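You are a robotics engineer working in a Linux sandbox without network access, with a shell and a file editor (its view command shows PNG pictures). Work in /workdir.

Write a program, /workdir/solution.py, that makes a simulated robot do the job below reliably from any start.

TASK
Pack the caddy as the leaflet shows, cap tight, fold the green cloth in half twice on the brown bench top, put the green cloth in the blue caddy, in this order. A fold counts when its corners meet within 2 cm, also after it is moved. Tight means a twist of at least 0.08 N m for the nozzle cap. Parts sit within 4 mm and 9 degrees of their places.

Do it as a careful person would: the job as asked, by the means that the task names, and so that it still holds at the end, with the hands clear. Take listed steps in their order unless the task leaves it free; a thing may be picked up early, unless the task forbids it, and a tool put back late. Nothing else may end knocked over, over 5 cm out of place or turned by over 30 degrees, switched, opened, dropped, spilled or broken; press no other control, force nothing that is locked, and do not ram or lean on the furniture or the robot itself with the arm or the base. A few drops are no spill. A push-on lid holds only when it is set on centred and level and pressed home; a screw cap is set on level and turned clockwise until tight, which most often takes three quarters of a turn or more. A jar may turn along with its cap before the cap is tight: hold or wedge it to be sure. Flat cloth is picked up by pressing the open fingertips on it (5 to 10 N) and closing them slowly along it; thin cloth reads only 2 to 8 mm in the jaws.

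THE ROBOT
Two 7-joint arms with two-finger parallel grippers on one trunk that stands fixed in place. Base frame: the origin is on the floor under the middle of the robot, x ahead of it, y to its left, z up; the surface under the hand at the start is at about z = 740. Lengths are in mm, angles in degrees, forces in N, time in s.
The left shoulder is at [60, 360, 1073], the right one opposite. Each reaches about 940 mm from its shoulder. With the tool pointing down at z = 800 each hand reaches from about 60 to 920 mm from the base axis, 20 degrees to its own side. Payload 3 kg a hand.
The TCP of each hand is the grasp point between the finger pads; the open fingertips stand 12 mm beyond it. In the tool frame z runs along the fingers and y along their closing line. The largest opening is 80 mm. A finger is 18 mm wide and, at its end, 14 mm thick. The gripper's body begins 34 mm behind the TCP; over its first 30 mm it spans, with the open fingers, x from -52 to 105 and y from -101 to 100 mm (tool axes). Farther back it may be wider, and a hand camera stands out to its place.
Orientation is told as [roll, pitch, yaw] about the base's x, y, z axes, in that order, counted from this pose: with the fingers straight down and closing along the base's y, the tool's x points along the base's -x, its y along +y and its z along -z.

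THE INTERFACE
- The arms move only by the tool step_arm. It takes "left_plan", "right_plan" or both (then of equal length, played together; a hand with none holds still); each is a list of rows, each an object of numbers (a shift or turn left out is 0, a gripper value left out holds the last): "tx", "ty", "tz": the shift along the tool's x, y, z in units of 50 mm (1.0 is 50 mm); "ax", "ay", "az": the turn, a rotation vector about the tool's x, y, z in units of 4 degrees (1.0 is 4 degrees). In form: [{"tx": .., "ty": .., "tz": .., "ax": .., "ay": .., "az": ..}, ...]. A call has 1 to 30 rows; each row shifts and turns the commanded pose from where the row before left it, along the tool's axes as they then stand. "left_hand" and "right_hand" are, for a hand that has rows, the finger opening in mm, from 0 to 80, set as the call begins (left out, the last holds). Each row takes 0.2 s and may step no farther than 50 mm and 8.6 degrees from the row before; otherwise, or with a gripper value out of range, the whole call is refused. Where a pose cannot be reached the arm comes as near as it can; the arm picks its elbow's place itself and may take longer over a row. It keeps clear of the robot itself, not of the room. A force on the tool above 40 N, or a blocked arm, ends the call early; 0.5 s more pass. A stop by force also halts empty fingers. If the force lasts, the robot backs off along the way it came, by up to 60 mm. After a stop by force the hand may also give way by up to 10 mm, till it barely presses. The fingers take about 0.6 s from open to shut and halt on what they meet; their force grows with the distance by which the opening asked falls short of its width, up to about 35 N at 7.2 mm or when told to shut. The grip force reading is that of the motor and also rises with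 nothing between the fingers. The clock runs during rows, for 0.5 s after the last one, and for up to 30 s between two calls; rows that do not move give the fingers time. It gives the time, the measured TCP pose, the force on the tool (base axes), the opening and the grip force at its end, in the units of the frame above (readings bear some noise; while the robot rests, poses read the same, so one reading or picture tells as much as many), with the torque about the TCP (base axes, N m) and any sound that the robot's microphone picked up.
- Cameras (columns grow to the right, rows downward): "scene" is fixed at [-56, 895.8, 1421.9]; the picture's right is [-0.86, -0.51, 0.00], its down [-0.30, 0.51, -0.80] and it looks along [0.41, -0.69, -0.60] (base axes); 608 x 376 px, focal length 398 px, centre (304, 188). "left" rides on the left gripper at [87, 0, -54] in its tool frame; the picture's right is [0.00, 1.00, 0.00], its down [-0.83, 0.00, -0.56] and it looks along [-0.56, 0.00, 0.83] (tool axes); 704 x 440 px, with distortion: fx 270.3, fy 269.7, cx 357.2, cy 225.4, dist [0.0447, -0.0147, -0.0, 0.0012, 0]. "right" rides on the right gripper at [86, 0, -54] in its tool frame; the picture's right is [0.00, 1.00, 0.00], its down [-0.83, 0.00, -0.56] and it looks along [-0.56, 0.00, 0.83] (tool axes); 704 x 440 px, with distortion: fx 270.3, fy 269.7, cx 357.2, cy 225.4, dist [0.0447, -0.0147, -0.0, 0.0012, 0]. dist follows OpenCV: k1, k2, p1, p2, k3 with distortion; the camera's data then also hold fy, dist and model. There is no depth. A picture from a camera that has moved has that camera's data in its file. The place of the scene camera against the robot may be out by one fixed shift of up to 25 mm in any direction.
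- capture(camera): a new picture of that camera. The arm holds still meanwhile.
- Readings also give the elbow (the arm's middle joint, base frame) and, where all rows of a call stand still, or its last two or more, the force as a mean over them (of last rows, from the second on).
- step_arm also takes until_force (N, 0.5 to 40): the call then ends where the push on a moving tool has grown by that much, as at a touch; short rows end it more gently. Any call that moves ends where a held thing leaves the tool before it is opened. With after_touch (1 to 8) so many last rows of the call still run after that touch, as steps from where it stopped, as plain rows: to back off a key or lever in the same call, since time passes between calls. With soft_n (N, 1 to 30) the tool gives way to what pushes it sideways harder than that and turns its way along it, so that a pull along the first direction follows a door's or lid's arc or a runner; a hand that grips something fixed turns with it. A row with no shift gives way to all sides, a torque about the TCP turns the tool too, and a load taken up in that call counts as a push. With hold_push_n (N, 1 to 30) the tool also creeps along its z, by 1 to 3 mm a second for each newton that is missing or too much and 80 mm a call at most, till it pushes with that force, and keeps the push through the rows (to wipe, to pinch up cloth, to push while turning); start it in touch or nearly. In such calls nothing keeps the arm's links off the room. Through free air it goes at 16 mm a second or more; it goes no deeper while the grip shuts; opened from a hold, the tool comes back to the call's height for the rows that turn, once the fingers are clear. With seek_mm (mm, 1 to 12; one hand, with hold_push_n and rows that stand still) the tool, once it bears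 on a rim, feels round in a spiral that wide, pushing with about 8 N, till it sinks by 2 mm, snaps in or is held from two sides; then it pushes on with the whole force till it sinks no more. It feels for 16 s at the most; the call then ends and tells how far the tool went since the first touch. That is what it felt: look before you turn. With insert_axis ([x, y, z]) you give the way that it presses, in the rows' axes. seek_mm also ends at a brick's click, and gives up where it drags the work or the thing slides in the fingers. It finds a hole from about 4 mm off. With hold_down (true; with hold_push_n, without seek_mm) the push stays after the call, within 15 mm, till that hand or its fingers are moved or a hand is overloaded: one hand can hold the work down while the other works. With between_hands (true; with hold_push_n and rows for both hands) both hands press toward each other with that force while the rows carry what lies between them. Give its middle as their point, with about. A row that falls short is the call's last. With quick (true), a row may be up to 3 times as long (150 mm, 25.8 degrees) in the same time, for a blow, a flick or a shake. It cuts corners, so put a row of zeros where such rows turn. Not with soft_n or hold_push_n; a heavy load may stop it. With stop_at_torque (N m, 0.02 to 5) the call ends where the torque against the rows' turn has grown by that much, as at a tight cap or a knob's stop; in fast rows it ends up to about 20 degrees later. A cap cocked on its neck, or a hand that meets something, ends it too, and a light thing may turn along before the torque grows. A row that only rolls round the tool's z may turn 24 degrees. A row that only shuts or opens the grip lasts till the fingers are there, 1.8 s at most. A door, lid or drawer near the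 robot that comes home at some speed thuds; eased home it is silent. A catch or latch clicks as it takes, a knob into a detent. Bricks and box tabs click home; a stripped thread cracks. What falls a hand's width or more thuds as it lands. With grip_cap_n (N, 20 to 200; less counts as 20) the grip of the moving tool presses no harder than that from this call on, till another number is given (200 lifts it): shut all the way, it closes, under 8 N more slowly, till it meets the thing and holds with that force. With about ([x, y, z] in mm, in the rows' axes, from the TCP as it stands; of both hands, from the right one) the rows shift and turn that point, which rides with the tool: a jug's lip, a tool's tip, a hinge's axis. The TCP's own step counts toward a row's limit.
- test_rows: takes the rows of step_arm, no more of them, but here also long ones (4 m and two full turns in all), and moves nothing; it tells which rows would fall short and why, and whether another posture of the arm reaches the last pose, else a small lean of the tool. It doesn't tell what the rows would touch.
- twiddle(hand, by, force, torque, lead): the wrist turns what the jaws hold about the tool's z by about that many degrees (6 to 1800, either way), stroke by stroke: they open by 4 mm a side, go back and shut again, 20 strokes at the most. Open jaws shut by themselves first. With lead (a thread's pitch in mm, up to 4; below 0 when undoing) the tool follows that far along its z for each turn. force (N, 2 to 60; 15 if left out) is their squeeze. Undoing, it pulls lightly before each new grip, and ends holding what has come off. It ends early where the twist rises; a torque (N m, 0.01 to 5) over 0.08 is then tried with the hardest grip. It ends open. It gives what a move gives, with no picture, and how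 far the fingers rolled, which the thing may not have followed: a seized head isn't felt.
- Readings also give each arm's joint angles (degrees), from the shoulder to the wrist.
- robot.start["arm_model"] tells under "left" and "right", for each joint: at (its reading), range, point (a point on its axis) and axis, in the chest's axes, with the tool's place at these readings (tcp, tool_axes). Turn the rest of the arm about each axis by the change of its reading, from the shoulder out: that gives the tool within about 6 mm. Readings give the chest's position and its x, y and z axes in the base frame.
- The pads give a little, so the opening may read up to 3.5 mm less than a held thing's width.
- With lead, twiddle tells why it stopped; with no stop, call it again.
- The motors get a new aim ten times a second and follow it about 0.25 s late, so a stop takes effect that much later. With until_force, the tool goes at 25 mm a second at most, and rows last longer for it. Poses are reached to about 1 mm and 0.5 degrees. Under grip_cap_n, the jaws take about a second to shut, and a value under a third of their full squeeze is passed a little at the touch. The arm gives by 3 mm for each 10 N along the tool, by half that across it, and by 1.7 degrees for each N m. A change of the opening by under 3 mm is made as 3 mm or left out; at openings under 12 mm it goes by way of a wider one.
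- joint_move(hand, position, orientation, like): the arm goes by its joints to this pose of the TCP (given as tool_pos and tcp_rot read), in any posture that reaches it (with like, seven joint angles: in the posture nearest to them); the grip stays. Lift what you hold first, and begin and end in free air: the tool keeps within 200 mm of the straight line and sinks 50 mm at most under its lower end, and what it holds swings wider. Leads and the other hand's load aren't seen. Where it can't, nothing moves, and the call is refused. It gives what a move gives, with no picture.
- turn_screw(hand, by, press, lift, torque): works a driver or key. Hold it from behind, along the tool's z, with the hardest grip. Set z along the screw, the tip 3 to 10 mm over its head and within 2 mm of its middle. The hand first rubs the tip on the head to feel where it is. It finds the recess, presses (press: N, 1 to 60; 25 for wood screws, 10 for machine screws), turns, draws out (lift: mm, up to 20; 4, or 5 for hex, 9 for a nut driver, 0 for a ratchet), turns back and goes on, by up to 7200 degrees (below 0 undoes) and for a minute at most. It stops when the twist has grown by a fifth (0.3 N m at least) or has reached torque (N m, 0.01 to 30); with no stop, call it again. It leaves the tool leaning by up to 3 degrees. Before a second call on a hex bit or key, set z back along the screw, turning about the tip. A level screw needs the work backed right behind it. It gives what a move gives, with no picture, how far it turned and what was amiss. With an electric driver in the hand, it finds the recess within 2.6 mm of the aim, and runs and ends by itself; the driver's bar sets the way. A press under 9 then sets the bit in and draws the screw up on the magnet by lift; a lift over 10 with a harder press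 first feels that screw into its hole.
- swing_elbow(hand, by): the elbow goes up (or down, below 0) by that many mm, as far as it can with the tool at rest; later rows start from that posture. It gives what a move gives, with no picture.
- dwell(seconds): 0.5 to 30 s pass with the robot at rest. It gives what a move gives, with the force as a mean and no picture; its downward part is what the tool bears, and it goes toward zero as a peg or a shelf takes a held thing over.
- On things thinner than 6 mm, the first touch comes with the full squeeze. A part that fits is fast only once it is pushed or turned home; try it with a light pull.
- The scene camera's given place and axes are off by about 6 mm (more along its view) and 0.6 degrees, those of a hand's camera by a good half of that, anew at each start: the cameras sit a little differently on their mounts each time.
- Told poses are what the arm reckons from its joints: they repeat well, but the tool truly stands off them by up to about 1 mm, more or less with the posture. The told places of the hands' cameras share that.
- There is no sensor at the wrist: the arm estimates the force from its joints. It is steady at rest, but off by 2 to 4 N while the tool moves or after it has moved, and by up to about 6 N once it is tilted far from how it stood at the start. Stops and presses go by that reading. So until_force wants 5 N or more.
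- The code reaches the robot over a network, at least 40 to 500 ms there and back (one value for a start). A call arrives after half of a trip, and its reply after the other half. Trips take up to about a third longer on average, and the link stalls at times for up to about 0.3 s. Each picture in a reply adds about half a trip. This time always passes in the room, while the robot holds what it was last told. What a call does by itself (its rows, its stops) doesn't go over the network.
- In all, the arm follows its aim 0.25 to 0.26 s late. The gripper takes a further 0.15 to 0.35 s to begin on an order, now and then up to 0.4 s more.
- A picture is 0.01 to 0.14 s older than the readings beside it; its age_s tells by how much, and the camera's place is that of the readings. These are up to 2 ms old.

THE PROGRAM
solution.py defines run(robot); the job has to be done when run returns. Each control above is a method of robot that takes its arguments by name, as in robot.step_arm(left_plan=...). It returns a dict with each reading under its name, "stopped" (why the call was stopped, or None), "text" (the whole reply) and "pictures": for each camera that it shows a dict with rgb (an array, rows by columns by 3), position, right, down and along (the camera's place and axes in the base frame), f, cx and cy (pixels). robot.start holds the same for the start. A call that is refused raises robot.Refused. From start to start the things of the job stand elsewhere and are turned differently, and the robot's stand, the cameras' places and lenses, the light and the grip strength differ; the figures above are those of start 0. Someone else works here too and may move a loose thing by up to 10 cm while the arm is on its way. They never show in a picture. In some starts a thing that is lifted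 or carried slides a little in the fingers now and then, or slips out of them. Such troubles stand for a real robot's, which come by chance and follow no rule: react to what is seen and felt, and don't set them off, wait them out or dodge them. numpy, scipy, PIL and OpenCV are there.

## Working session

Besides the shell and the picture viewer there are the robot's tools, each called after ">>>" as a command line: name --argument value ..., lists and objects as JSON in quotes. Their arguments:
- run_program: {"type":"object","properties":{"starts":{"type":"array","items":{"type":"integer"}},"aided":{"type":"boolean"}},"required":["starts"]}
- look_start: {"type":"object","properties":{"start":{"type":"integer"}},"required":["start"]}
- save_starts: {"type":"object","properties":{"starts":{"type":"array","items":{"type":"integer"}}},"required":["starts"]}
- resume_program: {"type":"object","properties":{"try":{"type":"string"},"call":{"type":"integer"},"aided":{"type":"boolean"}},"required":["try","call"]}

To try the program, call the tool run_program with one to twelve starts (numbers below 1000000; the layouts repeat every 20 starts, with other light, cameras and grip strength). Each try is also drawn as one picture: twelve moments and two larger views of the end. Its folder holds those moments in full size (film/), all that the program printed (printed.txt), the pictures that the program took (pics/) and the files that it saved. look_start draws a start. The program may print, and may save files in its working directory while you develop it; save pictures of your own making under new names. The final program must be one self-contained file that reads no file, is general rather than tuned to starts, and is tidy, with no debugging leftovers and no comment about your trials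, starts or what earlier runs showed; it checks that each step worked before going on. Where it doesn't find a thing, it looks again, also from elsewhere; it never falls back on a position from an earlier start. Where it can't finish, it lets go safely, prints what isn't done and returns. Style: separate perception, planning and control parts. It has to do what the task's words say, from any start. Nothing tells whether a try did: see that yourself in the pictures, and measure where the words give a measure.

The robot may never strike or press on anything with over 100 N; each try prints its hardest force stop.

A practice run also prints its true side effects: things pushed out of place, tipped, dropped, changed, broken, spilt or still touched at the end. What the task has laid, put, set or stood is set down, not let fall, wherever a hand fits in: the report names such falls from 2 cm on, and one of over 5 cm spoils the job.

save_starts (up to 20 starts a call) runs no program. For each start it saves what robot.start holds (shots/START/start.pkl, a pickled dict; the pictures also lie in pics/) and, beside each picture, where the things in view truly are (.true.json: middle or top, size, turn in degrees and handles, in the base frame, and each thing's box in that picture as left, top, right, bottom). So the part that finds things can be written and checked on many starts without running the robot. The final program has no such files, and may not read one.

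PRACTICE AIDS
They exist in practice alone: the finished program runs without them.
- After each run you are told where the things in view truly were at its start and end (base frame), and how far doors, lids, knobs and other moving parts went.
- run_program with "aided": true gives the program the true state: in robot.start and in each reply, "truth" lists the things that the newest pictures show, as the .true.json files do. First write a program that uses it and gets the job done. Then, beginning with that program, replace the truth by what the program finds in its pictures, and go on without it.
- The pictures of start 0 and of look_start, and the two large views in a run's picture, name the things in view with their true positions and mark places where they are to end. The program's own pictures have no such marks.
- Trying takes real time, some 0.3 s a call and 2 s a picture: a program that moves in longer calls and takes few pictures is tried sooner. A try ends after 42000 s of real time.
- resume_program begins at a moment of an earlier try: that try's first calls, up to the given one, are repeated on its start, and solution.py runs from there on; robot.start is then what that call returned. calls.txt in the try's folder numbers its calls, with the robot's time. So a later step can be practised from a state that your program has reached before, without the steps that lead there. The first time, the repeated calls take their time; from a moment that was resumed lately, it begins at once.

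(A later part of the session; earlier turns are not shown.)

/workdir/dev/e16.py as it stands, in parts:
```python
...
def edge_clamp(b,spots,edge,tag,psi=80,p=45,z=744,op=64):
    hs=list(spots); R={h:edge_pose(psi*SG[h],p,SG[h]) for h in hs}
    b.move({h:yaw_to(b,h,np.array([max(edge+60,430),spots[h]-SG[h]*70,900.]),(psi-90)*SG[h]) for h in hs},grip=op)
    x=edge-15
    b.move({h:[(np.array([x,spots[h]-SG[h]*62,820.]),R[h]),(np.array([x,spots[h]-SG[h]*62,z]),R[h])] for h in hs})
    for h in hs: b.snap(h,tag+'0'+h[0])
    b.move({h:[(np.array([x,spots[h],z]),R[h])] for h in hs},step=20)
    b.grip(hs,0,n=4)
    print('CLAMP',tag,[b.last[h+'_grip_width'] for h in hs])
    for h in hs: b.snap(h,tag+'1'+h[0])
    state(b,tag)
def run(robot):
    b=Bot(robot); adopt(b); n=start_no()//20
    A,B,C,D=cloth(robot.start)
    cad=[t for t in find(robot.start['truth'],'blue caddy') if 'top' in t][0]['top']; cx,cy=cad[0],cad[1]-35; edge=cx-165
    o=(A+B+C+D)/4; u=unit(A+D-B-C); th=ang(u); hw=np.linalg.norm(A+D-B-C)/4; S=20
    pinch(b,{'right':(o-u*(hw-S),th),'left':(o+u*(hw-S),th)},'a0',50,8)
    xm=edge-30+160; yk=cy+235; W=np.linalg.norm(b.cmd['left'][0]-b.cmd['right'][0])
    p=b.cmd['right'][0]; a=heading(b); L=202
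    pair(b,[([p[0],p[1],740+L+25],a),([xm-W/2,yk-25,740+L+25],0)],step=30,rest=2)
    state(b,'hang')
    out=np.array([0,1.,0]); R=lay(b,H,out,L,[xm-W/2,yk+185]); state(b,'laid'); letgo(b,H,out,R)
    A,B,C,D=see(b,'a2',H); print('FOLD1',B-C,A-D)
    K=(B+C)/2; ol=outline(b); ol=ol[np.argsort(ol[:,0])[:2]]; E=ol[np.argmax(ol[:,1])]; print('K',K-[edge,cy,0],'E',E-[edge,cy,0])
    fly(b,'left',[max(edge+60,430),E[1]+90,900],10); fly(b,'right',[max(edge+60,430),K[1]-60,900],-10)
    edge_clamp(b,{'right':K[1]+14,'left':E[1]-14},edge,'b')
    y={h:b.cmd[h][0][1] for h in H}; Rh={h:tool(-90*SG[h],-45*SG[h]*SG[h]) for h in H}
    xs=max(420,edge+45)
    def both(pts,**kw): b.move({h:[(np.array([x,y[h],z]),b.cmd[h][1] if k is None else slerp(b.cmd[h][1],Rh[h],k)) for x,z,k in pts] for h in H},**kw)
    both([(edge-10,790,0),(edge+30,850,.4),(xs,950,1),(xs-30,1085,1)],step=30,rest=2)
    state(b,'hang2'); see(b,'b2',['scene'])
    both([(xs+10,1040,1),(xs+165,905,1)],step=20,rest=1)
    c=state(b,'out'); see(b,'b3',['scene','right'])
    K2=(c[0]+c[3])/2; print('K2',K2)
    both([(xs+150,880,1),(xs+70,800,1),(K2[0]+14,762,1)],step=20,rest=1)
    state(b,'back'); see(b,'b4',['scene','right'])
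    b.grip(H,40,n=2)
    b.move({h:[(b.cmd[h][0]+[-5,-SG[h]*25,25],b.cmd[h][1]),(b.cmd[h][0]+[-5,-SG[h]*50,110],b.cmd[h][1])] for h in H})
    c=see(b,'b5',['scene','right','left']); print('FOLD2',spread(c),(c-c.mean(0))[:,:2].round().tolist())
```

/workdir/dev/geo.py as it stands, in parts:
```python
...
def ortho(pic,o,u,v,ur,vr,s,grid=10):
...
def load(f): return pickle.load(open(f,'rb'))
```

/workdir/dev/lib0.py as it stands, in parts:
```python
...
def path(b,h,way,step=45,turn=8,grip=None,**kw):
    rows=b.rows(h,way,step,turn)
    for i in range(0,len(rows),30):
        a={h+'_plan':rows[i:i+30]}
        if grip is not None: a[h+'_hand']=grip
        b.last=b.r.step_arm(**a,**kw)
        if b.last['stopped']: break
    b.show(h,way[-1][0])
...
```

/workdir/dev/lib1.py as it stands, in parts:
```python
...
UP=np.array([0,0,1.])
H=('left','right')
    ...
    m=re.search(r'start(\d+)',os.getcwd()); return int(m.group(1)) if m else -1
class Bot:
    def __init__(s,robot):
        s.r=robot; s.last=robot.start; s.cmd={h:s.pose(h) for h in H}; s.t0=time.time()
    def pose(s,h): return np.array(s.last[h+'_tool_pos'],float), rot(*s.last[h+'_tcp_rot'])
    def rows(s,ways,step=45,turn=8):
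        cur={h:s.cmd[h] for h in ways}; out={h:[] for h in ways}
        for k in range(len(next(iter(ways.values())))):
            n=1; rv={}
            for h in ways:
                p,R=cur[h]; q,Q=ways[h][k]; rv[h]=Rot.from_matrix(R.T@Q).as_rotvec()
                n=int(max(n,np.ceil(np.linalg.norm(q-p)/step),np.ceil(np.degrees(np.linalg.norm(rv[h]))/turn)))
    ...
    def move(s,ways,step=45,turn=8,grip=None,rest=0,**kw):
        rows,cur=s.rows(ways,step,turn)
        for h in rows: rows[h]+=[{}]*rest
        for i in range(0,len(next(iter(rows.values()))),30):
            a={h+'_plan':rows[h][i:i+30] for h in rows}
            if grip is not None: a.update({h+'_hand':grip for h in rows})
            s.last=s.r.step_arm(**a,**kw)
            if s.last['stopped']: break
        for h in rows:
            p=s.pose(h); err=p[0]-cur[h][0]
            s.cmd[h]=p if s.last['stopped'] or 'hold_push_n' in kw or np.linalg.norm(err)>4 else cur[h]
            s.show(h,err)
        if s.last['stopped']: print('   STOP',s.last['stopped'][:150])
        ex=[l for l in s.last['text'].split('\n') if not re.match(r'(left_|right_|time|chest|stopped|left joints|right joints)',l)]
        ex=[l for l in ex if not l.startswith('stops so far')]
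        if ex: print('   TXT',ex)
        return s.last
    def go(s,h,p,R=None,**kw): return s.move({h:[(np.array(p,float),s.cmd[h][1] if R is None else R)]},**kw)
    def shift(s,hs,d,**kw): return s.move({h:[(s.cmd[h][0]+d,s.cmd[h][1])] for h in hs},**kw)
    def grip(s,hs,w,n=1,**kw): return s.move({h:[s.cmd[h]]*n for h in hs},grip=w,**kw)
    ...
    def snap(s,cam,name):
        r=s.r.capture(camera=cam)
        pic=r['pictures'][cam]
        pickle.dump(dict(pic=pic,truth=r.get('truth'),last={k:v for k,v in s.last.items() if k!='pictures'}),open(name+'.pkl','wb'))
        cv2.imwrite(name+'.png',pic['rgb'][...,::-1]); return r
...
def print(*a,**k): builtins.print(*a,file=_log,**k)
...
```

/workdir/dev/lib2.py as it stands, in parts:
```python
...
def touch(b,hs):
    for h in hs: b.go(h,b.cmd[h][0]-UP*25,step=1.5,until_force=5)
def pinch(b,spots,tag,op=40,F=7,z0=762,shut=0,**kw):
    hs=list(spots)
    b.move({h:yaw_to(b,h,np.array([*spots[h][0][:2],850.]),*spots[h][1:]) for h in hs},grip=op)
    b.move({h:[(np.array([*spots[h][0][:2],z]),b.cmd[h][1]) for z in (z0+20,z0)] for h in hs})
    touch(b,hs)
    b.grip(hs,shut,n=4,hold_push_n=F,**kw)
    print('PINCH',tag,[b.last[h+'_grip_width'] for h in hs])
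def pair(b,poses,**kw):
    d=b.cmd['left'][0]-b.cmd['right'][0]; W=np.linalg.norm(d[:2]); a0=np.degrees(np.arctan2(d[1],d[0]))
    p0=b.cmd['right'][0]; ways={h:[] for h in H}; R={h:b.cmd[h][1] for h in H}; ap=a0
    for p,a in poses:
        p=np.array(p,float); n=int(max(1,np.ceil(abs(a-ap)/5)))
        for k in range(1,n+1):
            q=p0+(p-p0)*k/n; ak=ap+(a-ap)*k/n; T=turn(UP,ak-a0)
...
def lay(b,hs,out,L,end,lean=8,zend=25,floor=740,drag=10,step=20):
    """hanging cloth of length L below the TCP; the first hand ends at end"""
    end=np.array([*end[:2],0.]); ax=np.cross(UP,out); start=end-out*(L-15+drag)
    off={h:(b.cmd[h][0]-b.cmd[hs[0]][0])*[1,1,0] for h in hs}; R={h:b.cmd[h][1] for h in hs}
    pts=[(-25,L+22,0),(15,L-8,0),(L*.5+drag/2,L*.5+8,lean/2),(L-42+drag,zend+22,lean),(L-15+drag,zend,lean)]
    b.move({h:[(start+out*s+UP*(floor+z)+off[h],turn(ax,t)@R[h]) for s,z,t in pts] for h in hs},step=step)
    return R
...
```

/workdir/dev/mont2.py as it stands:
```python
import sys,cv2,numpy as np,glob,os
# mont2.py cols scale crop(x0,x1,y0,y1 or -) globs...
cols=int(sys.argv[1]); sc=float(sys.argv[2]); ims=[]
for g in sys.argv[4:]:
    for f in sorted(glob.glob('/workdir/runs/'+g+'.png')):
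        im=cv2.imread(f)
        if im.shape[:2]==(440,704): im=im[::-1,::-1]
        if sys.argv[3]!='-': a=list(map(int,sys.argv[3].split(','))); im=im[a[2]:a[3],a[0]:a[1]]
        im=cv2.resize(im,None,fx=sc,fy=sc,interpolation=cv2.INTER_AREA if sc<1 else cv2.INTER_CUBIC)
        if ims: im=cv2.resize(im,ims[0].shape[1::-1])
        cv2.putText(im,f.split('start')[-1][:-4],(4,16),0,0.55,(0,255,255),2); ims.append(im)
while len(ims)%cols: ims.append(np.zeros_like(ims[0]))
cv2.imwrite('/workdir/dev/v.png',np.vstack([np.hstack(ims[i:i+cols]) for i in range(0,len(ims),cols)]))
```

```bash
cd /workdir; for s in 7 5; do echo == $s; cut -c1-230 runs/019_start$s/log.txt | sed -n '14,60p'; done; python3 dev/mont2.py 4 0.65 - '019_start7/[ab][0-2]?' '019_start14/[ab][0-1]?'
```

```text
== 7
t 22.4 (131) r [295.2, -1.2, 964.8] [-0.4, -0.1, 0.2] e [ 0.4 -1.2 -2.2] F [1.3, 2.5, -0.4] w 0.0 30.0 q [ 29 -12  29 148   8  43  51]
ST hang [[627, -44, 780], [469, 156, 741], [672, 125, 741], [589, 36, 777]] spread 257.8 w [3.1, 0.0]
t 30.6 (205) l [293.7, 183.0, 787.8] [-7.6, 0.1, 0.1] e [ -1.1 -27.   22.8] F [-1.4, -0.2, 0.3] w 3.1 4.3 q [ 42   9   8 165  84   4 -33]
t 30.6 (205) r [13.5, 161.9, 803.9] [-7.0, 0.1, -0.1] e [ -0.8 -48.1  38.9] F [0.3, 1.6, 1.8] w 0.0 29.9 q [ 63  30  30 126 -24  37 111]
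   TXT ["right hand out of reach, approached as far as the arm can: row 1 (row 1: the arm would meet the robot's body; short by 17.0 mm and 0.0 degrees)"]
ST laid [[360, 19, 754], [300, 147, 741], [448, 56, 741], [316, 31, 754]] spread 173.7 w [3.1, 0.0]
t 32.5 (221) l [293.6, 182.9, 787.8] [-7.5, 0.1, 0.1] e [-0.1 -0.1  0. ] F [-1.6, -0.4, 0.2] w 60.2 0.1 q [ 42   9   8 165  84   4 -33]
t 32.5 (221) r [13.6, 161.8, 804.0] [-7.0, 0.1, -0.1] e [ 0.1 -0.1  0.1] F [0.2, 1.6, 1.8] w 59.5 0.1 q [ 63  30  30 126 -24  37 111]
t 36.0 (232) l [293.3, 186.9, 846.8] [-5.2, 0.1, 0.1] e [ -0.4  -1.1 -51. ] F [0.6, -1.0, 0.8] w 60.2 0.1 q [154  35 -99 170  76  39 -16]
t 36.0 (232) r [9.7, 166.5, 863.9] [-4.4, 0.0, 0.2] e [ -3.8  -0.4 -50. ] F [-2.9, 0.5, 2.5] w 59.5 0.0 q [ 60  22  35 128 -19  40 108]
   STOP stopped in row 3 (left hand): the arm was blocked (arm near the other arm); the commanded pose is now the measured one
   TXT ['left hand out of reach, approached as far as the arm can: row 3 (row 3: the arm would meet the other arm; short by 11.0 mm and 1.0 degrees)', 'right hand out of reach, approached as far as the arm can: row 3 (row 3: the a
CLOTH a2 [[359, 63, 746], [299, 147, 741], [445, 60, 742], [309, 37, 762]] top 782.0 open 0.21 outline [[224, 83], [305, -45], [445, 60], [267, 180]]
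FOLD1 [-146.   87.   -1.] [ 50.  26. -16.]
K [ 67.  313.5 741.5] E [-38. 390. 675.]
t 39.0 (241) l [430.7, 271.5, 899.2] [-0.2, 0.3, 9.8] e [ 0.7  1.5 -0.8] F [-0.5, -1.3, -0.9] w 60.2 0.1 q [ 121   36 -100  155   53   46  -14]
t 41.4 (246) r [261.2, 92.6, 883.5] [-0.2, 0.0, -6.1] e [-168.8   49.1  -16.5] F [0.8, 0.0, 1.7] w 59.5 0.0 q [ 36  11  29 138 -10  33  79]
   TXT ['right hand out of reach, approached as far as the arm can: row 8 (row 8: the arm would meet the other arm; short by 34.0 mm and 1.0 degrees)']
t 44.1 (253) r [419.9, 49.7, 898.8] [0.4, -1.7, -5.0] e [-10.1   2.2  -1.2] F [-28.1, -0.3, 2.1] w 63.3 0.2 q [ 27  15  22 129 -11  36  62]
t 44.1 (253) l [436.9, 239.2, 902.0] [0.3, 1.6, 14.8] e [6.9 3.2 2. ] F [28.1, 2.5, -1.3] w 64.0 0.1 q [ 132   17 -110  154   29   37   12]
t 48.2 (262) r [299.0, 64.5, 825.9] [44.3, 1.6, -15.1] e [ 9.   9.  81.9] F [1.6, 0.3, -0.1] w 63.3 0.1 q [ 57  17   3 140 151  22 -73]
t 48.2 (262) l [292.6, 237.8, 815.7] [-43.3, -1.2, 5.4] e [ 2.6  9.8 71.7] F [-0.5, -0.2, 2.4] w 64.0 0.1 q [ 162    3 -150  174  100   42  -79]
   TXT ['left hand out of reach, approached as far as the arm can: row 6 (row 6: joint 1, 4 at its end (1 is at the shoulder); short by 8.0 mm and 2.0 degrees)']
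t 50.9 (280) r [294.3, 90.7, 785.9] [44.4, 0.9, -12.5] e [  4.3 -26.8  41.9] F [1.9, 0.3, 3.7] w 63.0 0.0 q [ 59  25   2 134 153  25 -77]
t 50.9 (280) l [291.2, 203.1, 780.7] [-43.8, -0.4, 7.8] e [ 1.2 37.1 36.7] F [-1.0, -0.3, 4.8] w 63.7 0.0 q [ 155  -13 -138  167  116   35  -93]
   STOP stopped in row 5 (left hand): the force on the tool passed its limit at 67 N (the readings are from after the stop); the commanded pose is now the mea
t 53.4 (304) r [294.6, 91.0, 785.1] [44.7, 1.2, -12.5] e [ 0.3  0.3 -0.8] F [1.4, -0.3, -1.1] w 0.0 29.3 q [ 59  25   2 134 153  25 -77]
t 53.4 (304) l [291.7, 203.4, 779.8] [-43.8, -0.8, 7.5] e [ 0.5  0.3 -0.9] F [0.4, 0.8, 2.0] w 0.0 26.7 q [ 155  -14 -138  167  116   35  -94]
CLAMP b [0.0, 0.0]
ST b [[353, 86, 744], [298, 151, 741], [443, 69, 743], [307, 48, 764]] spread 166.6 w [0.0, 0.0]
t 59.1 (344) l [388.0, 202.8, 1085.4] [-0.4, 45.0, 89.7] e [-2.  -0.3  0.4] F [-0.1, 0.0, 1.4] w 0.0 25.9 q [ 135   51 -139  155   72   95   57]
t 59.1 (344) r [389.9, 89.1, 1084.3] [0.0, 45.3, -90.2] e [-0.1 -1.6 -0.7] F [0.0, 1.5, -0.6] w 0.0 28.9 q [ 29 -10  21 136  67  32  89]
ST hang2 [[223, 167, 1], [440, 93, 1], [136, 61, 69], [194, 134, 1]] spread 313.2 w [0.0, 0.0]
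CLOTH b2 [[223, 167, 1], [440, 93, 1], [136, 61, 69], [194, 134, 1]] top 89.0 open 0.32 outline [[142, 48], [323, -23], [440, 93], [155, 128]]
t 63.7 (371) l [584.7, 202.4, 905.9] [-0.5, 45.0, 89.4] e [-0.3 -0.7  0.9] F [1.6, -0.1, 2.6] w 0.0 26.4 q [ 62  30 -60 126  81  73  42]
t 63.7 (371) r [585.6, 89.4, 903.7] [0.0, 45.3, -90.2] e [ 0.6 -1.3 -1.3] F [0.5, 0.9, -0.2] w 0.0 29.6 q [ 24  32  14 107  67  31  68]
ST out [[223, 167, 1], [440, 93, 1], [137, 61, 69], [194, 134, 1]] spread 312.2 w [0.0, 0.0]
CLOTH b3 [[223, 167, 1], [440, 93, 1], [136, 61, 69], [194, 134, 1]] top 89.0 open 0.32 outline [[142, 48], [323, -23], [440, 93], [155, 128]]
K2 [208.5 150.5   1. ]
t 70.0 (410) l [235.7, 203.3, 763.4] [-0.6, 45.0, 89.4] e [13.2  0.2  1.4] F [1.0, -0.3, 1.6] w 0.0 26.5 q [ 75  20 -46 174 119  61   0]
t 70.0 (410) r [223.5, 91.9, 761.8] [0.1, 45.3, -90.1] e [ 1.   1.2 -0.2] F [1.4, 2.1, 0.2] w 0.0 29.9 q [ 42  30  23 137 155  26  -5]
   TXT ["left hand out of reach, approached as far as the arm can: row 22 (row 22: the arm would meet the robot's body; short by 12.0 mm and 0.0 degrees)"]
ST back [[223, 167, 1], [440, 93, 1], [136, 61, 69], [194, 134, 1]] spread 313.2 w [0.0, 0.0]
CLOTH b4 [[223, 167, 1], [440, 93, 1], [136, 61, 69], [194, 134, 1]] top 89.0 open 0.32 outline [[142, 48], [323, -23], [440, 93], [155, 128]]
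t 72.7 (430) l [235.7, 203.4, 763.4] [-0.5, 45.0, 89.4] e [0.  0.1 0. ] F [1.2, 0.0, 1.7] w 39.9 0.1 q [ 75  20 -46 174 119  61   0]
t 72.7 (430) r [223.4, 91.4, 761.9] [0.0, 45.3, -90.1] e [ 0.9  0.7 -0.1] F [0.9, 1.9, -0.7] w 39.9 0.1 q [ 42  30  23 137 155  26  -5]
t 73.8 (437) l [236.5, 204.5, 764.4] [-0.6, 44.9, 89.4] e [   5.8  -48.8 -109. ] F [1.2, -1.3, 1.9] w 39.9 0.1 q [ 72  18 -44 174 118  59   0]
== 5
t 23.9 (151) r [344.5, 48.6, 963.7] [-0.7, 0.6, 0.0] e [ 0.  -1.4 -3.3] F [0.7, -0.6, -0.3] w 2.8 3.3 q [ 37   1  18 135   0  45  55]
ST hang [[653, 60, 769], [331, 50, 766], [323, 48, 768], [641, 50, 771]] spread 330.2 w [2.8, 2.8]
t 30.9 (213) l [344.2, 181.0, 836.4] [-4.9, 0.3, -0.3] e [ -0.3 -79.   71.4] F [-1.0, -1.2, 1.9] w 2.8 6.6 q [ 34  -3   0 168  20  13  15]
t 30.9 (213) r [62.9, 174.3, 839.7] [-4.8, 0.5, -0.3] e [ -0.5 -85.7  74.7] F [-0.1, -0.4, -0.2] w 2.8 3.5 q [ 56  26  32 126 -21  39 104]
   STOP stopped in row 1 (left hand): the arm was blocked (arm near the other arm); the commanded pose is now the measured one
   TXT ['right hand out of reach, approached as far as the arm can: row 1 (row 1: the arm would meet the other arm; short by 17.0 mm and 0.0 degrees)']
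ST laid [[349, 98, 666], [68, 65, 741], [59, 58, 743], [337, 108, 656]] spread 302.7 w [2.8, 2.8]
t 32.7 (231) l [344.2, 180.9, 836.4] [-4.9, 0.4, -0.3] e [ 0.  -0.1  0. ] F [-0.1, -1.2, 2.0] w 60.2 0.1 q [ 34  -3   0 168  20  13  15]
t 32.7 (231) r [62.8, 174.3, 839.7] [-4.8, 0.5, -0.2] e [-0.1  0.   0. ] F [-1.2, -0.5, -0.1] w 60.5 0.1 q [ 56  26  32 126 -21  39 104]
t 35.1 (247) l [344.3, 186.6, 946.6] [-0.2, -0.2, -0.2] e [0.1 0.6 0.2] F [-0.1, -0.7, 0.6] w 60.2 0.0 q [ 58 -30 -30 166 -22  42  47]
t 35.1 (247) r [62.5, 179.4, 950.1] [-0.3, 0.0, -0.1] e [-0.4  0.1  0.4] F [-1.1, -0.2, 0.8] w 60.5 0.0 q [ 51  10  39 128  -9  45  96]
CLOTH a2 [[-142, 237, 1], [117, 260, 1], [158, 154, 47], [-91, 110, 116]] top 126.0 open 0.31 outline [[-149, 236], [-136, 117], [132, 110], [117, 260]]
FOLD1 [-41. 106. -46.] [ -51.  127. -115.]
K [-217.5  367.    24. ] E [-504.  396.   16.]
t 37.4 (266) l [430.3, 326.4, 899.8] [0.0, 0.1, 10.0] e [ 0.3  0.4 -0.2] F [-1.4, -2.0, 1.5] w 60.2 0.1 q [ 60 -20 -61 160 -31  34  37]
t 40.7 (287) r [418.3, 151.6, 902.6] [1.7, -2.3, -4.8] e [-11.7   4.6   2.6] F [-30.1, -4.3, 6.8] w 60.5 0.1 q [ 34  26  22 112 -16  42  71]
t 41.7 (294) r [417.5, 151.5, 902.7] [1.7, -1.8, -6.7] e [-12.5   0.5   2.7] F [-1.9, -0.9, 0.2] w 64.4 0.1 q [ 34  26  22 112 -15  42  72]
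t 41.7 (294) l [438.5, 328.0, 900.9] [1.0, 2.8, 16.1] e [ 8.5 36.   0.9] F [0.6, -1.7, 1.5] w 64.4 0.1 q [ 62 -17 -62 157 -25  37  39]
   STOP stopped in row 2 (right hand): the force on the tool passed its limit at 46 N (the readings are from after the stop) (hand on the other arm); the comm
t 46.9 (329) r [337.3, 159.5, 779.1] [44.5, 0.6, -10.7] e [-2.7  0.5 35.1] F [-2.4, -1.1, 1.0] w 60.5 0.1 q [ 83  36 -20 121 139  27 -52]
t 46.9 (329) l [340.5, 286.4, 779.7] [-44.6, -0.9, 9.4] e [ 0.5  2.4 35.7] F [-4.3, -2.8, 7.1] w 60.2 0.1 q [ 37  15 -37 164  97  53 -84]
   STOP stopped in row 8 (left hand): the force on the tool passed its limit at 122 N (the readings are from after the stop); the commanded pose is now the me
t 48.4 (341) r [338.4, 170.5, 774.7] [44.6, 0.7, -10.5] e [ -1.6 -50.5  30.7] F [-2.5, -0.4, 1.0] w 60.5 0.1 q [ 83  38 -19 119 138  26 -52]
t 48.4 (341) l [342.9, 279.6, 778.5] [-42.4, -1.6, 9.7] e [ 2.9 57.6 34.5] F [-4.5, -3.3, 12.1] w 59.5 0.1 q [ 39  14 -35 164 101  49 -84]
   STOP stopped in row 2 (left hand): the force on the tool passed its limit at 65 N (the readings are from after the stop); the commanded pose is now the mea
t 50.7 (355) r [339.1, 169.1, 775.4] [44.7, 0.6, -10.6] e [ 0.7 -1.4  0.7] F [-2.4, -0.9, 1.3] w 0.0 17.7 q [ 83  37 -19 119 138  26 -52]
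t 50.7 (355) l [342.7, 279.6, 778.3] [-42.9, -1.4, 9.8] e [-0.2  0.  -0.2] F [-1.1, -0.4, 1.6] w 0.0 17.9 q [ 39  14 -35 164 100  50 -84]
CLAMP b [0.0, 0.0]
ST b [[-142, 237, 1], [117, 260, 1], [158, 154, 47], [-91, 110, 116]] spread 314.7 w [0.0, 0.0]
t 55.8 (389) l [389.6, 283.2, 1084.2] [0.3, 45.5, 90.4] e [-0.4  3.6 -0.8] F [-2.4, -1.0, 2.4] w 0.0 18.1 q [ 18 -40 -24 158  33  65  74]
t 55.8 (389) r [389.8, 168.2, 1086.2] [0.1, 45.0, -90.0] e [-0.2 -2.3  1.2] F [-1.9, -1.6, -0.3] w 0.0 18.5 q [ 66   1  -9 126  61  26  97]
ST hang2 [[-142, 237, 1], [117, 260, 1], [158, 154, 47], [-91, 110, 116]] spread 314.7 w [0.0, 0.0]
t 59.9 (416) l [584.6, 281.4, 903.8] [0.3, 45.5, 90.4] e [-0.4  1.8 -1.2] F [-1.9, -0.7, 2.7] w 0.0 18.6 q [ 27  19 -32 126  66  65  41]
t 59.9 (416) r [585.7, 168.3, 905.4] [0.1, 45.0, -90.0] e [ 0.7 -2.2  0.4] F [-2.6, -2.1, 1.3] w 0.0 18.0 q [ 52  38 -13  95  78  39  73]
ST out unseen
```

View /workdir/dev/v.png

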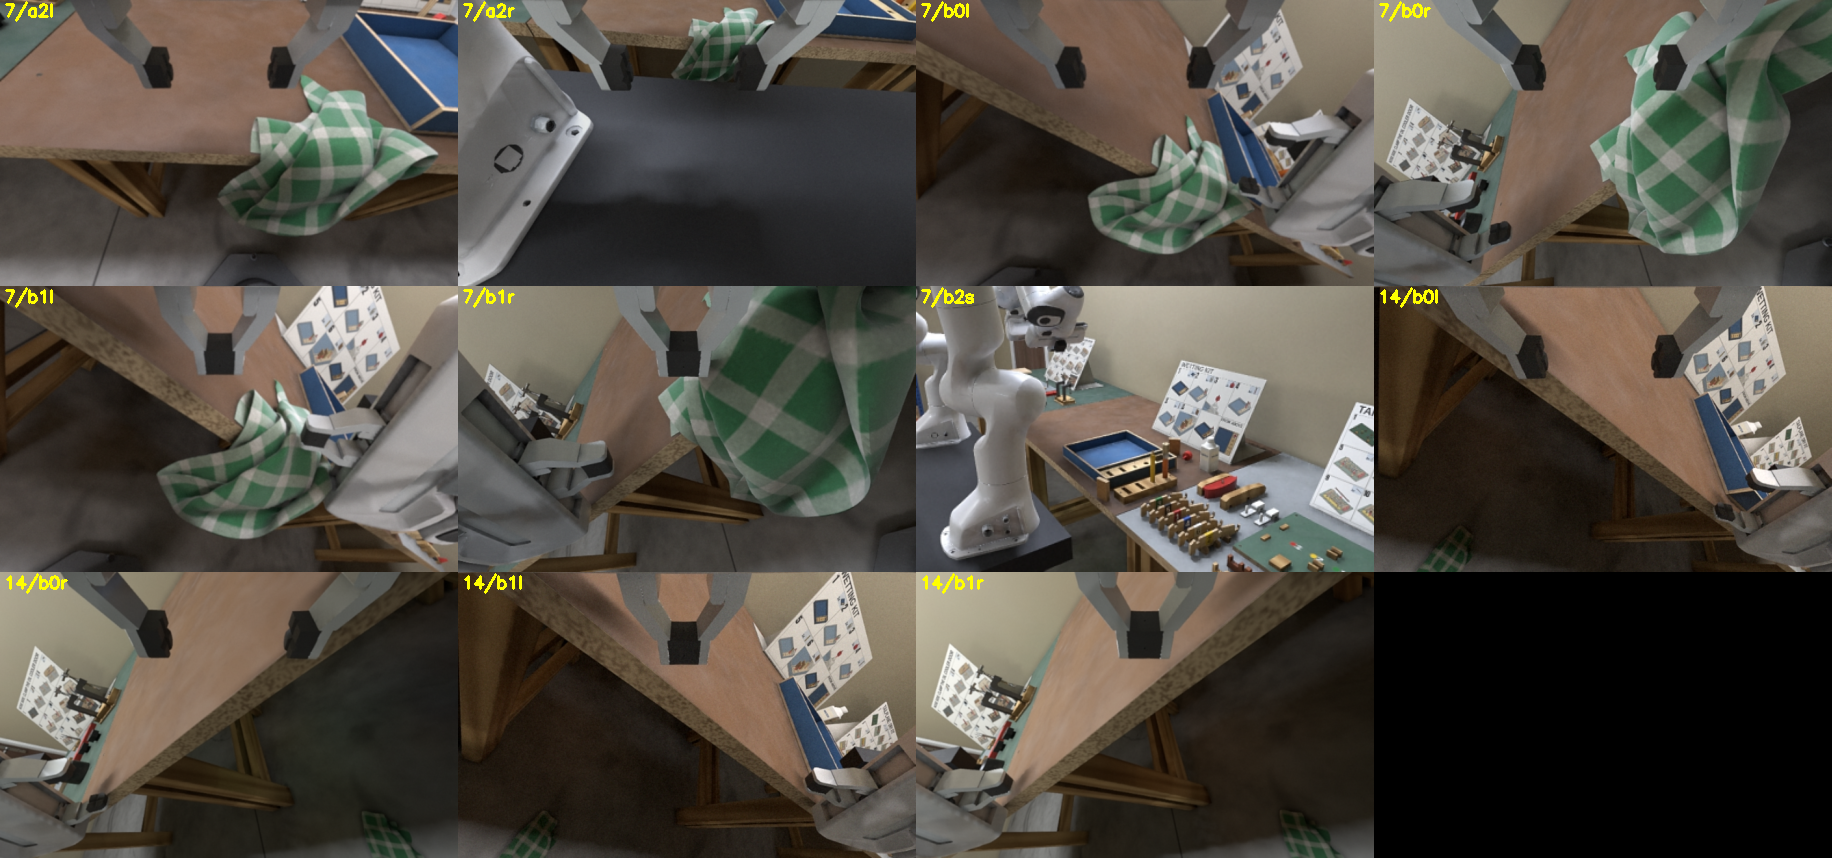

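```bash
cd /workdir; grep -h -E "PINCH|ST hang " runs/019*/log.txt; sed -n 1,12p runs/019_start7/log.txt | cut -c1-200; cat > dev/m2.py <<'E'
import sys; sys.path.insert(0,'dev')
from geo import *
ims=[]
for f,cx,y in (('019_start14/a2l',620,250),('019_start7/a2l',470,220),('002_start0/top0',420,-300),('002_start0/top2',420,-300)):
    pic=load(f'runs/{f}.pkl')['pic']
    ims.append(ortho(pic,[cx-165,y,740],[0,-1,0],[1,0,0],(-100,100),(-50,60),4.0,grid=10))
cv2.imwrite('dev/v.png',np.vstack([np.hstack(ims[:2]),np.hstack(ims[2:])]))
E
python3 dev/m2.py
```

```text
PINCH a0 [2.4, 3.1]
ST hang [[749, 62, 766], [428, 58, 767], [420, 55, 767], [740, 55, 768]] spread 329.1 w [2.8, 2.4]
PINCH a0 [2.7, 3.1]
ST hang [[700, 161, 767], [378, 157, 767], [372, 154, 767], [691, 149, 769]] spread 328.1 w [2.3, 2.7]
PINCH a0 [3.5, 2.8]
ST hang [[653, 60, 769], [331, 50, 766], [323, 48, 768], [641, 50, 771]] spread 330.2 w [2.8, 2.8]
PINCH a0 [0.0, 3.1]
ST hang [[627, -44, 780], [469, 156, 741], [672, 125, 741], [589, 36, 777]] spread 257.8 w [3.1, 0.0]
CLOTH  [[352, 316, 741], [369, -5, 741], [771, 11, 741], [755, 332, 741]] top 741.0 open 1.0 outline [[352, 316], [369, -5], [771, 11], [755, 332]]
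t 3.1 (5) r [568.8, 23.5, 850.1] [-0.2, 0.1, 93.2] e [-0.2  0.5  0.1] F [1.3, 0.8, -0.1] w 50.0 0.0 q [ 20  34  18 107 -16  41 -46]
t 3.1 (5) l [554.3, 303.9, 850.4] [0.1, 0.2, 93.2] e [-0.2 -0.1  0.4] F [-1.5, -0.6, 0.7] w 50.0 0.0 q [ 14  14  -7 138   4  28  97]
t 4.5 (7) r [569.0, 23.2, 762.4] [-0.3, 0.0, 92.9] e [0.  0.2 0.4] F [-0.2, 1.7, 2.2] w 50.0 0.1 q [ 22  44  15 105 -19  34 -44]
t 4.5 (7) l [554.6, 303.6, 763.0] [0.1, 0.1, 93.0] e [ 0.1 -0.4  1. ] F [0.0, 0.7, 0.1] w 50.0 0.0 q [ 12  28  -5 135   8  17  94]
t 7.0 (19) r [569.1, 22.8, 753.6] [-0.2, 0.0, 92.9] e [ 0.1 -0.2 16.6] F [1.3, 1.9, 2.2] w 50.0 0.8 q [ 23  45  14 104 -19  33 -44]
   STOP stopped in row 8 (right hand): the force on the tool changed by as much as was asked; the commanded pose now lies on the row's line, as far along as t
t 9.4 (34) l [554.5, 303.8, 754.5] [0.1, 0.1, 93.0] e [-0.  -0.2 17.5] F [-0.3, 1.1, 1.1] w 50.0 0.0 q [ 12  29  -4 135   8  16  94]
   STOP stopped in row 8 (left hand): the force on the tool changed by as much as was asked; the commanded pose now lies on the row's line, as far along as th
t 15.8 (81) r [569.9, 23.4, 753.4] [-0.4, 0.0, 92.9] e [ 0.8  0.6 -0.2] F [-0.7, 1.6, 8.8] w 0.0 29.5 q [ 23  45  14 104 -19  33 -44]
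t 15.8 (81) l [555.4, 303.5, 754.3] [-0.2, -0.1, 93.1] e [ 0.9 -0.3 -0.2] F [0.0, 1.5, 8.1] w 3.1 4.1 q [ 12  30  -5 135   8  16  94]
PINCH a0 [0.0, 3.1]
```

View /workdir/dev/v.png

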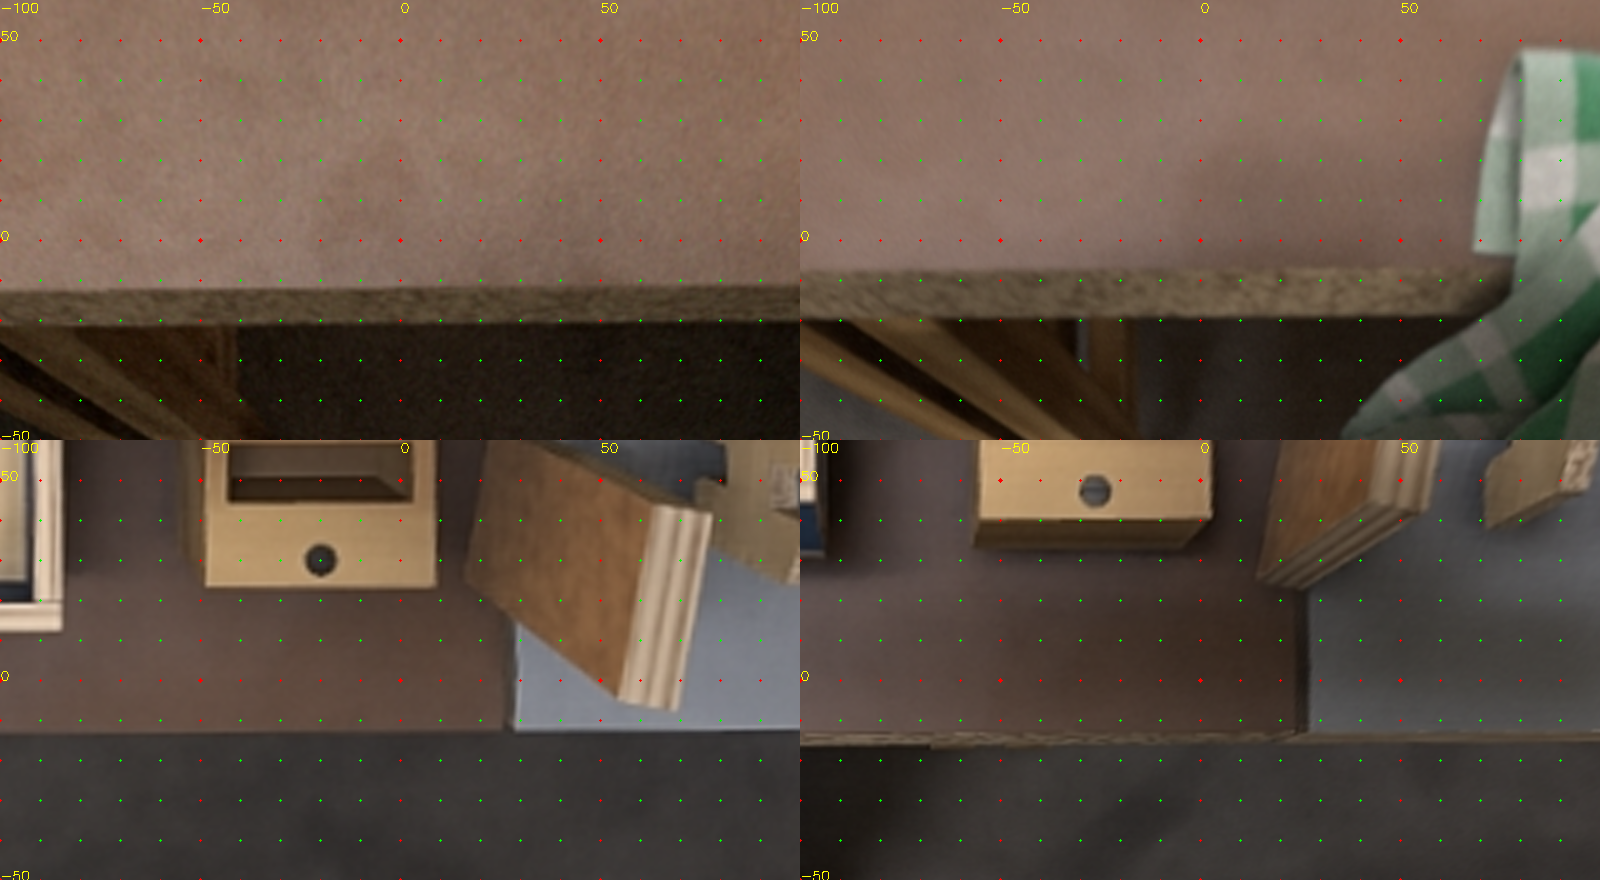

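```bash
cd /workdir
python3 - <<'E'
s=open('dev/lib1.py').read()
s=s.replace("""        if ex: print('   TXT',ex)
        return s.last""","""        if ex: print('   TXT',ex)
        if s.strict and ('out of reach' in s.last['text'] or (s.last['stopped'] and 'as much as was asked' not in s.last['stopped'] and 'stop_at_torque' not in kw)): raise SystemExit
        return s.last""").replace("class Bot:\n","class Bot:\n    strict=True\n")
open('dev/lib1.py','w').write(s)
s=open('dev/lib2.py').read()
s=s.replace("""    print('PINCH',tag,[b.last[h+'_grip_width'] for h in hs])
""","""    print('PINCH',tag,[b.last[h+'_grip_width'] for h in hs])
    for k in range(2):
        bad=[h for h in hs if b.last[h+'_grip_width']<1]
        if not bad: break
        b.snap(bad[0],tag+'miss%d'%k); b.shift(bad,UP*12); b.grip(bad,op+10,n=2); touch(b,bad); b.grip(bad,shut,n=4,hold_push_n=F,**kw)
        print('PINCH again',[b.last[h+'_grip_width'] for h in hs])
""")
open('dev/lib2.py','w').write(s)
s=open('dev/e16.py').read()
s=s.replace("edge=cx-165","edge=cx-175").replace("R=lay(b,H,out","R=lay(b,H[::-1],out").replace("x=edge-15","x=edge-17").replace("xm=edge-30+160","xm=edge-30+162")
open('dev/e16.py','w').write(s)
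E
cat dev/lib1.py dev/lib2.py dev/e16.py > solution.py
```

```text
(no output)
```

>>> run_program --starts '[5,15,7,14]' --aided true

```text
start 5: the program ran to its end; ended at 38 s after 14 calls; force stops 1, the hardest at 43 N; side effects: none; picture: runs/020_start5/film.png
truly, at the start (base frame, mm): square bottle middle [686.0, -365.0, 795.0], turned -167.0 degrees; round brush middle [553.0, -370.0, 808.0], turned -90.0 degrees; flat pencil middle [507.0, -370.0, 806.0], turned -90.0 degrees; clamp pad middle [735.0, -253.0, 770.0], turned 56.0 degrees; clamp pad middle [360.0, -320.0, 770.0], turned -119.0 degrees; nozzle cap middle [609.0, -365.0, 755.0], turned -21.0 degrees; green cloth middle [602.0, 249.0, 741.0], its own corners [[359.0, 354.0, 741.0], [446.0, 45.0, 741.0], [835.0, 148.0, 741.0], [748.0, 458.0, 741.0]], 100% lying open; brown bench top top [695.0, 35.0, 740.0], turned -90.0 degrees; blue caddy top [520.0, -125.0, 746.0], turned -90.0 degrees; blue caddy middle [520.0, -160.0, 761.0], turned -90.0 degrees; green rib middle [471.0, -472.0, 761.0], turned -90.0 degrees; black rib middle [466.0, -509.0, 761.0], turned -90.0 degrees; red rib middle [477.0, -546.0, 761.0], turned -90.0 degrees; blue rib middle [469.0, -583.0, 761.0], turned -90.0 degrees; tip block middle [663.0, -490.0, 760.0], turned -90.0 degrees; white rib middle [464.0, -620.0, 761.0], turned -90.0 degrees
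truly, at the end (base frame, mm): square bottle middle [686.0, -365.0, 795.0], turned -167.0 degrees; round brush middle [553.0, -370.0, 808.0], turned -90.0 degrees; flat pencil middle [507.0, -370.0, 806.0], turned -90.0 degrees; clamp pad middle [735.0, -253.0, 770.0], turned 56.0 degrees; clamp pad middle [360.0, -320.0, 770.0], turned -119.0 degrees; nozzle cap middle [609.0, -365.0, 755.0], turned -21.0 degrees; green cloth middle [473.0, 175.0, 741.0], its own corners [[642.0, 83.0, 741.0], [323.0, 82.0, 731.0], [316.0, 76.0, 729.0], [633.0, 81.0, 742.0]], 53% lying open; brown bench top top [695.0, 35.0, 740.0], turned -90.0 degrees; blue caddy top [520.0, -125.0, 746.0], turned -90.0 degrees; iron weight middle [455.0, 575.0, 770.0], turned -90.0 degrees; star knob middle [555.0, 580.0, 750.0], turned -90.0 degrees; upright c-clamp middle [670.0, 548.0, 793.0], turned -90.0 degrees; clamp screw middle [687.0, 548.0, 831.0], turned -90.0 degrees; star knob middle [555.0, 655.0, 750.0], turned -90.0 degrees; upright c-clamp middle [670.0, 623.0, 793.0], turned -90.0 degrees; clamp screw middle [687.0, 623.0, 831.0], turned -90.0 degrees

start 15: the program ran to its end; ended at 25 s after 7 calls; force stops 0; side effects: wk cloth is still touched; picture: runs/020_start15/film.png
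truly, at the start (base frame, mm): square bottle middle [729.0, -273.0, 795.0], turned 113.0 degrees; round brush middle [603.0, -270.0, 808.0], turned -90.0 degrees; flat pencil middle [557.0, -270.0, 806.0], turned -90.0 degrees; clamp pad middle [422.0, -254.0, 770.0], turned -122.0 degrees; clamp pad middle [461.0, -320.0, 770.0], turned -52.0 degrees; nozzle cap middle [793.0, -132.0, 755.0], turned 25.0 degrees; green cloth middle [622.0, 318.0, 741.0], its own corners [[439.0, 509.0, 741.0], [398.0, 190.0, 741.0], [797.0, 135.0, 741.0], [838.0, 454.0, 741.0]], 100% lying open; brown bench top top [745.0, 135.0, 740.0], turned -90.0 degrees; blue caddy top [570.0, -25.0, 746.0], turned -90.0 degrees; green rib middle [521.0, -372.0, 761.0], turned -90.0 degrees; blue caddy middle [570.0, -60.0, 761.0], turned -90.0 degrees; black rib middle [516.0, -409.0, 761.0], turned -90.0 degrees; red rib middle [527.0, -446.0, 761.0], turned -90.0 degrees; blue rib middle [519.0, -483.0, 761.0], turned -90.0 degrees; white rib middle [514.0, -520.0, 761.0], turned -90.0 degrees; tip block middle [713.0, -390.0, 760.0], turned -90.0 degrees
truly, at the end (base frame, mm): square bottle middle [729.0, -273.0, 795.0], turned 113.0 degrees; round brush middle [603.0, -270.0, 808.0], turned -90.0 degrees; flat pencil middle [557.0, -270.0, 806.0], turned -90.0 degrees; clamp pad middle [422.0, -254.0, 770.0], turned -122.0 degrees; clamp pad middle [461.0, -320.0, 770.0], turned -52.0 degrees; nozzle cap middle [793.0, -132.0, 755.0], turned 25.0 degrees; green cloth middle [527.0, 269.0, 744.0], its own corners [[696.0, 183.0, 741.0], [376.0, 172.0, 736.0], [373.0, 162.0, 737.0], [693.0, 181.0, 742.0]], 51% lying open; brown bench top top [745.0, 135.0, 740.0], turned -90.0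 degrees; blue caddy top [570.0, -25.0, 746.0], turned -90.0 degrees; upright c-clamp middle [720.0, 648.0, 793.0], turned -90.0 degrees; clamp screw middle [737.0, 648.0, 831.0], turned -90.0 degrees; star knob middle [605.0, 680.0, 750.0], turned -90.0 degrees; iron weight middle [505.0, 675.0, 770.0], turned -90.0 degrees; upright c-clamp middle [720.0, 723.0, 793.0], turned -90.0 degrees; clamp screw middle [737.0, 723.0, 831.0], turned -90.0 degrees; star knob middle [605.0, 755.0, 750.0], turned -90.0 degrees

start 7: the program ran to its end; ended at 46 s after 15 calls; force stops 0; side effects: none; picture: runs/020_start7/film.png
truly, at the start (base frame, mm): square bottle middle [681.0, -424.0, 795.0], turned -179.0 degrees; round brush middle [503.0, -420.0, 808.0], turned -90.0 degrees; flat pencil middle [457.0, -420.0, 806.0], turned -90.0 degrees; clamp pad middle [312.0, -386.0, 770.0], turned -76.0 degrees; clamp pad middle [664.0, -269.0, 770.0], turned 138.0 degrees; nozzle cap middle [662.0, -332.0, 755.0], turned -161.0 degrees; green cloth middle [566.0, 160.0, 741.0], its own corners [[352.0, 316.0, 741.0], [369.0, -5.0, 741.0], [771.0, 11.0, 741.0], [755.0, 332.0, 741.0]], 100% lying open; brown bench top top [645.0, -15.0, 740.0], turned -90.0 degrees; blue caddy top [470.0, -175.0, 746.0], turned -90.0 degrees; blue caddy middle [470.0, -210.0, 761.0], turned -90.0 degrees; green rib middle [421.0, -522.0, 761.0], turned -90.0 degrees; black rib middle [416.0, -559.0, 761.0], turned -90.0 degrees; red rib middle [427.0, -596.0, 761.0], turned -90.0 degrees; tip block middle [613.0, -540.0, 760.0], turned -90.0 degrees; blue rib middle [419.0, -633.0, 761.0], turned -90.0 degrees; root block middle [628.0, -615.0, 757.0], turned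 -90.0 degrees
truly, at the end (base frame, mm): square bottle middle [681.0, -424.0, 795.0], turned -179.0 degrees; round brush middle [503.0, -420.0, 808.0], turned -90.0 degrees; flat pencil middle [457.0, -420.0, 806.0], turned -90.0 degrees; clamp pad middle [312.0, -386.0, 770.0], turned -76.0 degrees; clamp pad middle [664.0, -269.0, 770.0], turned 138.0 degrees; nozzle cap middle [662.0, -332.0, 755.0], turned -161.0 degrees; green cloth middle [425.0, 124.0, 741.0], its own corners [[595.0, 34.0, 741.0], [275.0, 29.0, 733.0], [268.0, 25.0, 730.0], [586.0, 28.0, 742.0]], 53% lying open; brown bench top top [645.0, -15.0, 740.0], turned -90.0 degrees; blue caddy top [470.0, -175.0, 746.0], turned -90.0 degrees; iron weight middle [405.0, 525.0, 770.0], turned -90.0 degrees; blue caddy middle [470.0, -210.0, 761.0], turned -90.0 degrees; star knob middle [505.0, 530.0, 750.0], turned -90.0 degrees; locating dowel middle [361.0, 620.0, 765.0], turned -90.0 degrees; upright c-clamp middle [620.0, 498.0, 793.0], turned -90.0 degrees; clamp screw middle [637.0, 498.0, 831.0], turned -90.0 degrees; star knob middle [505.0, 605.0, 750.0], turned -90.0 degrees

start 14: the program ran to its end; ended at 32 s after 12 calls; force stops 0; side effects: none; picture: runs/020_start14/film.png
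truly, at the start (base frame, mm): square bottle middle [821.0, -323.0, 795.0], turned -71.0 degrees; round brush middle [653.0, -370.0, 808.0], turned -90.0 degrees; flat pencil middle [607.0, -370.0, 806.0], turned -90.0 degrees; clamp pad middle [641.0, -409.0, 770.0], turned 3.0 degrees; clamp pad middle [469.0, -349.0, 770.0], turned 117.0 degrees; nozzle cap middle [748.0, -378.0, 755.0], turned -21.0 degrees; green cloth middle [668.0, 198.0, 741.0], its own corners [[478.0, 382.0, 741.0], [449.0, 62.0, 741.0], [850.0, 21.0, 741.0], [879.0, 342.0, 741.0]], 100% lying open; brown bench top top [795.0, 35.0, 740.0], turned -90.0 degrees; blue caddy top [620.0, -125.0, 746.0], turned -90.0 degrees; blue caddy middle [620.0, -160.0, 761.0], turned -90.0 degrees; green rib middle [571.0, -472.0, 761.0], turned -90.0 degrees; black rib middle [566.0, -509.0, 761.0], turned -90.0 degrees; red rib middle [576.0, -546.0, 761.0], turned -90.0 degrees; tip block middle [762.0, -491.0, 760.0], turned -90.0 degrees; blue rib middle [569.0, -583.0, 761.0], turned -90.0 degrees; white rib middle [564.0, -620.0, 761.0], turned -90.0 degrees
truly, at the end (base frame, mm): square bottle middle [821.0, -323.0, 795.0], turned -71.0 degrees; round brush middle [653.0, -370.0, 808.0], turned -90.0 degrees; flat pencil middle [607.0, -370.0, 806.0], turned -90.0 degrees; clamp pad middle [641.0, -409.0, 770.0], turned 3.0 degrees; clamp pad middle [469.0, -349.0, 770.0], turned 117.0 degrees; nozzle cap middle [748.0, -378.0, 755.0], turned -21.0 degrees; green cloth middle [573.0, 175.0, 741.0], its own corners [[743.0, 85.0, 741.0], [424.0, 78.0, 731.0], [417.0, 75.0, 727.0], [733.0, 79.0, 742.0]], 52% lying open; brown bench top top [795.0, 35.0, 740.0], turned -90.0 degrees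; blue caddy top [620.0, -125.0, 746.0], turned -90.0 degrees; upright c-clamp middle [771.0, 548.0, 793.0], turned -90.0 degrees; iron weight middle [555.0, 575.0, 770.0], turned -90.0 degrees; star knob middle [655.0, 580.0, 750.0], turned -90.0 degrees; upright c-clamp middle [771.0, 623.0, 793.0], turned -90.0 degrees; star knob middle [655.0, 655.0, 750.0], turned -90.0 degrees
```

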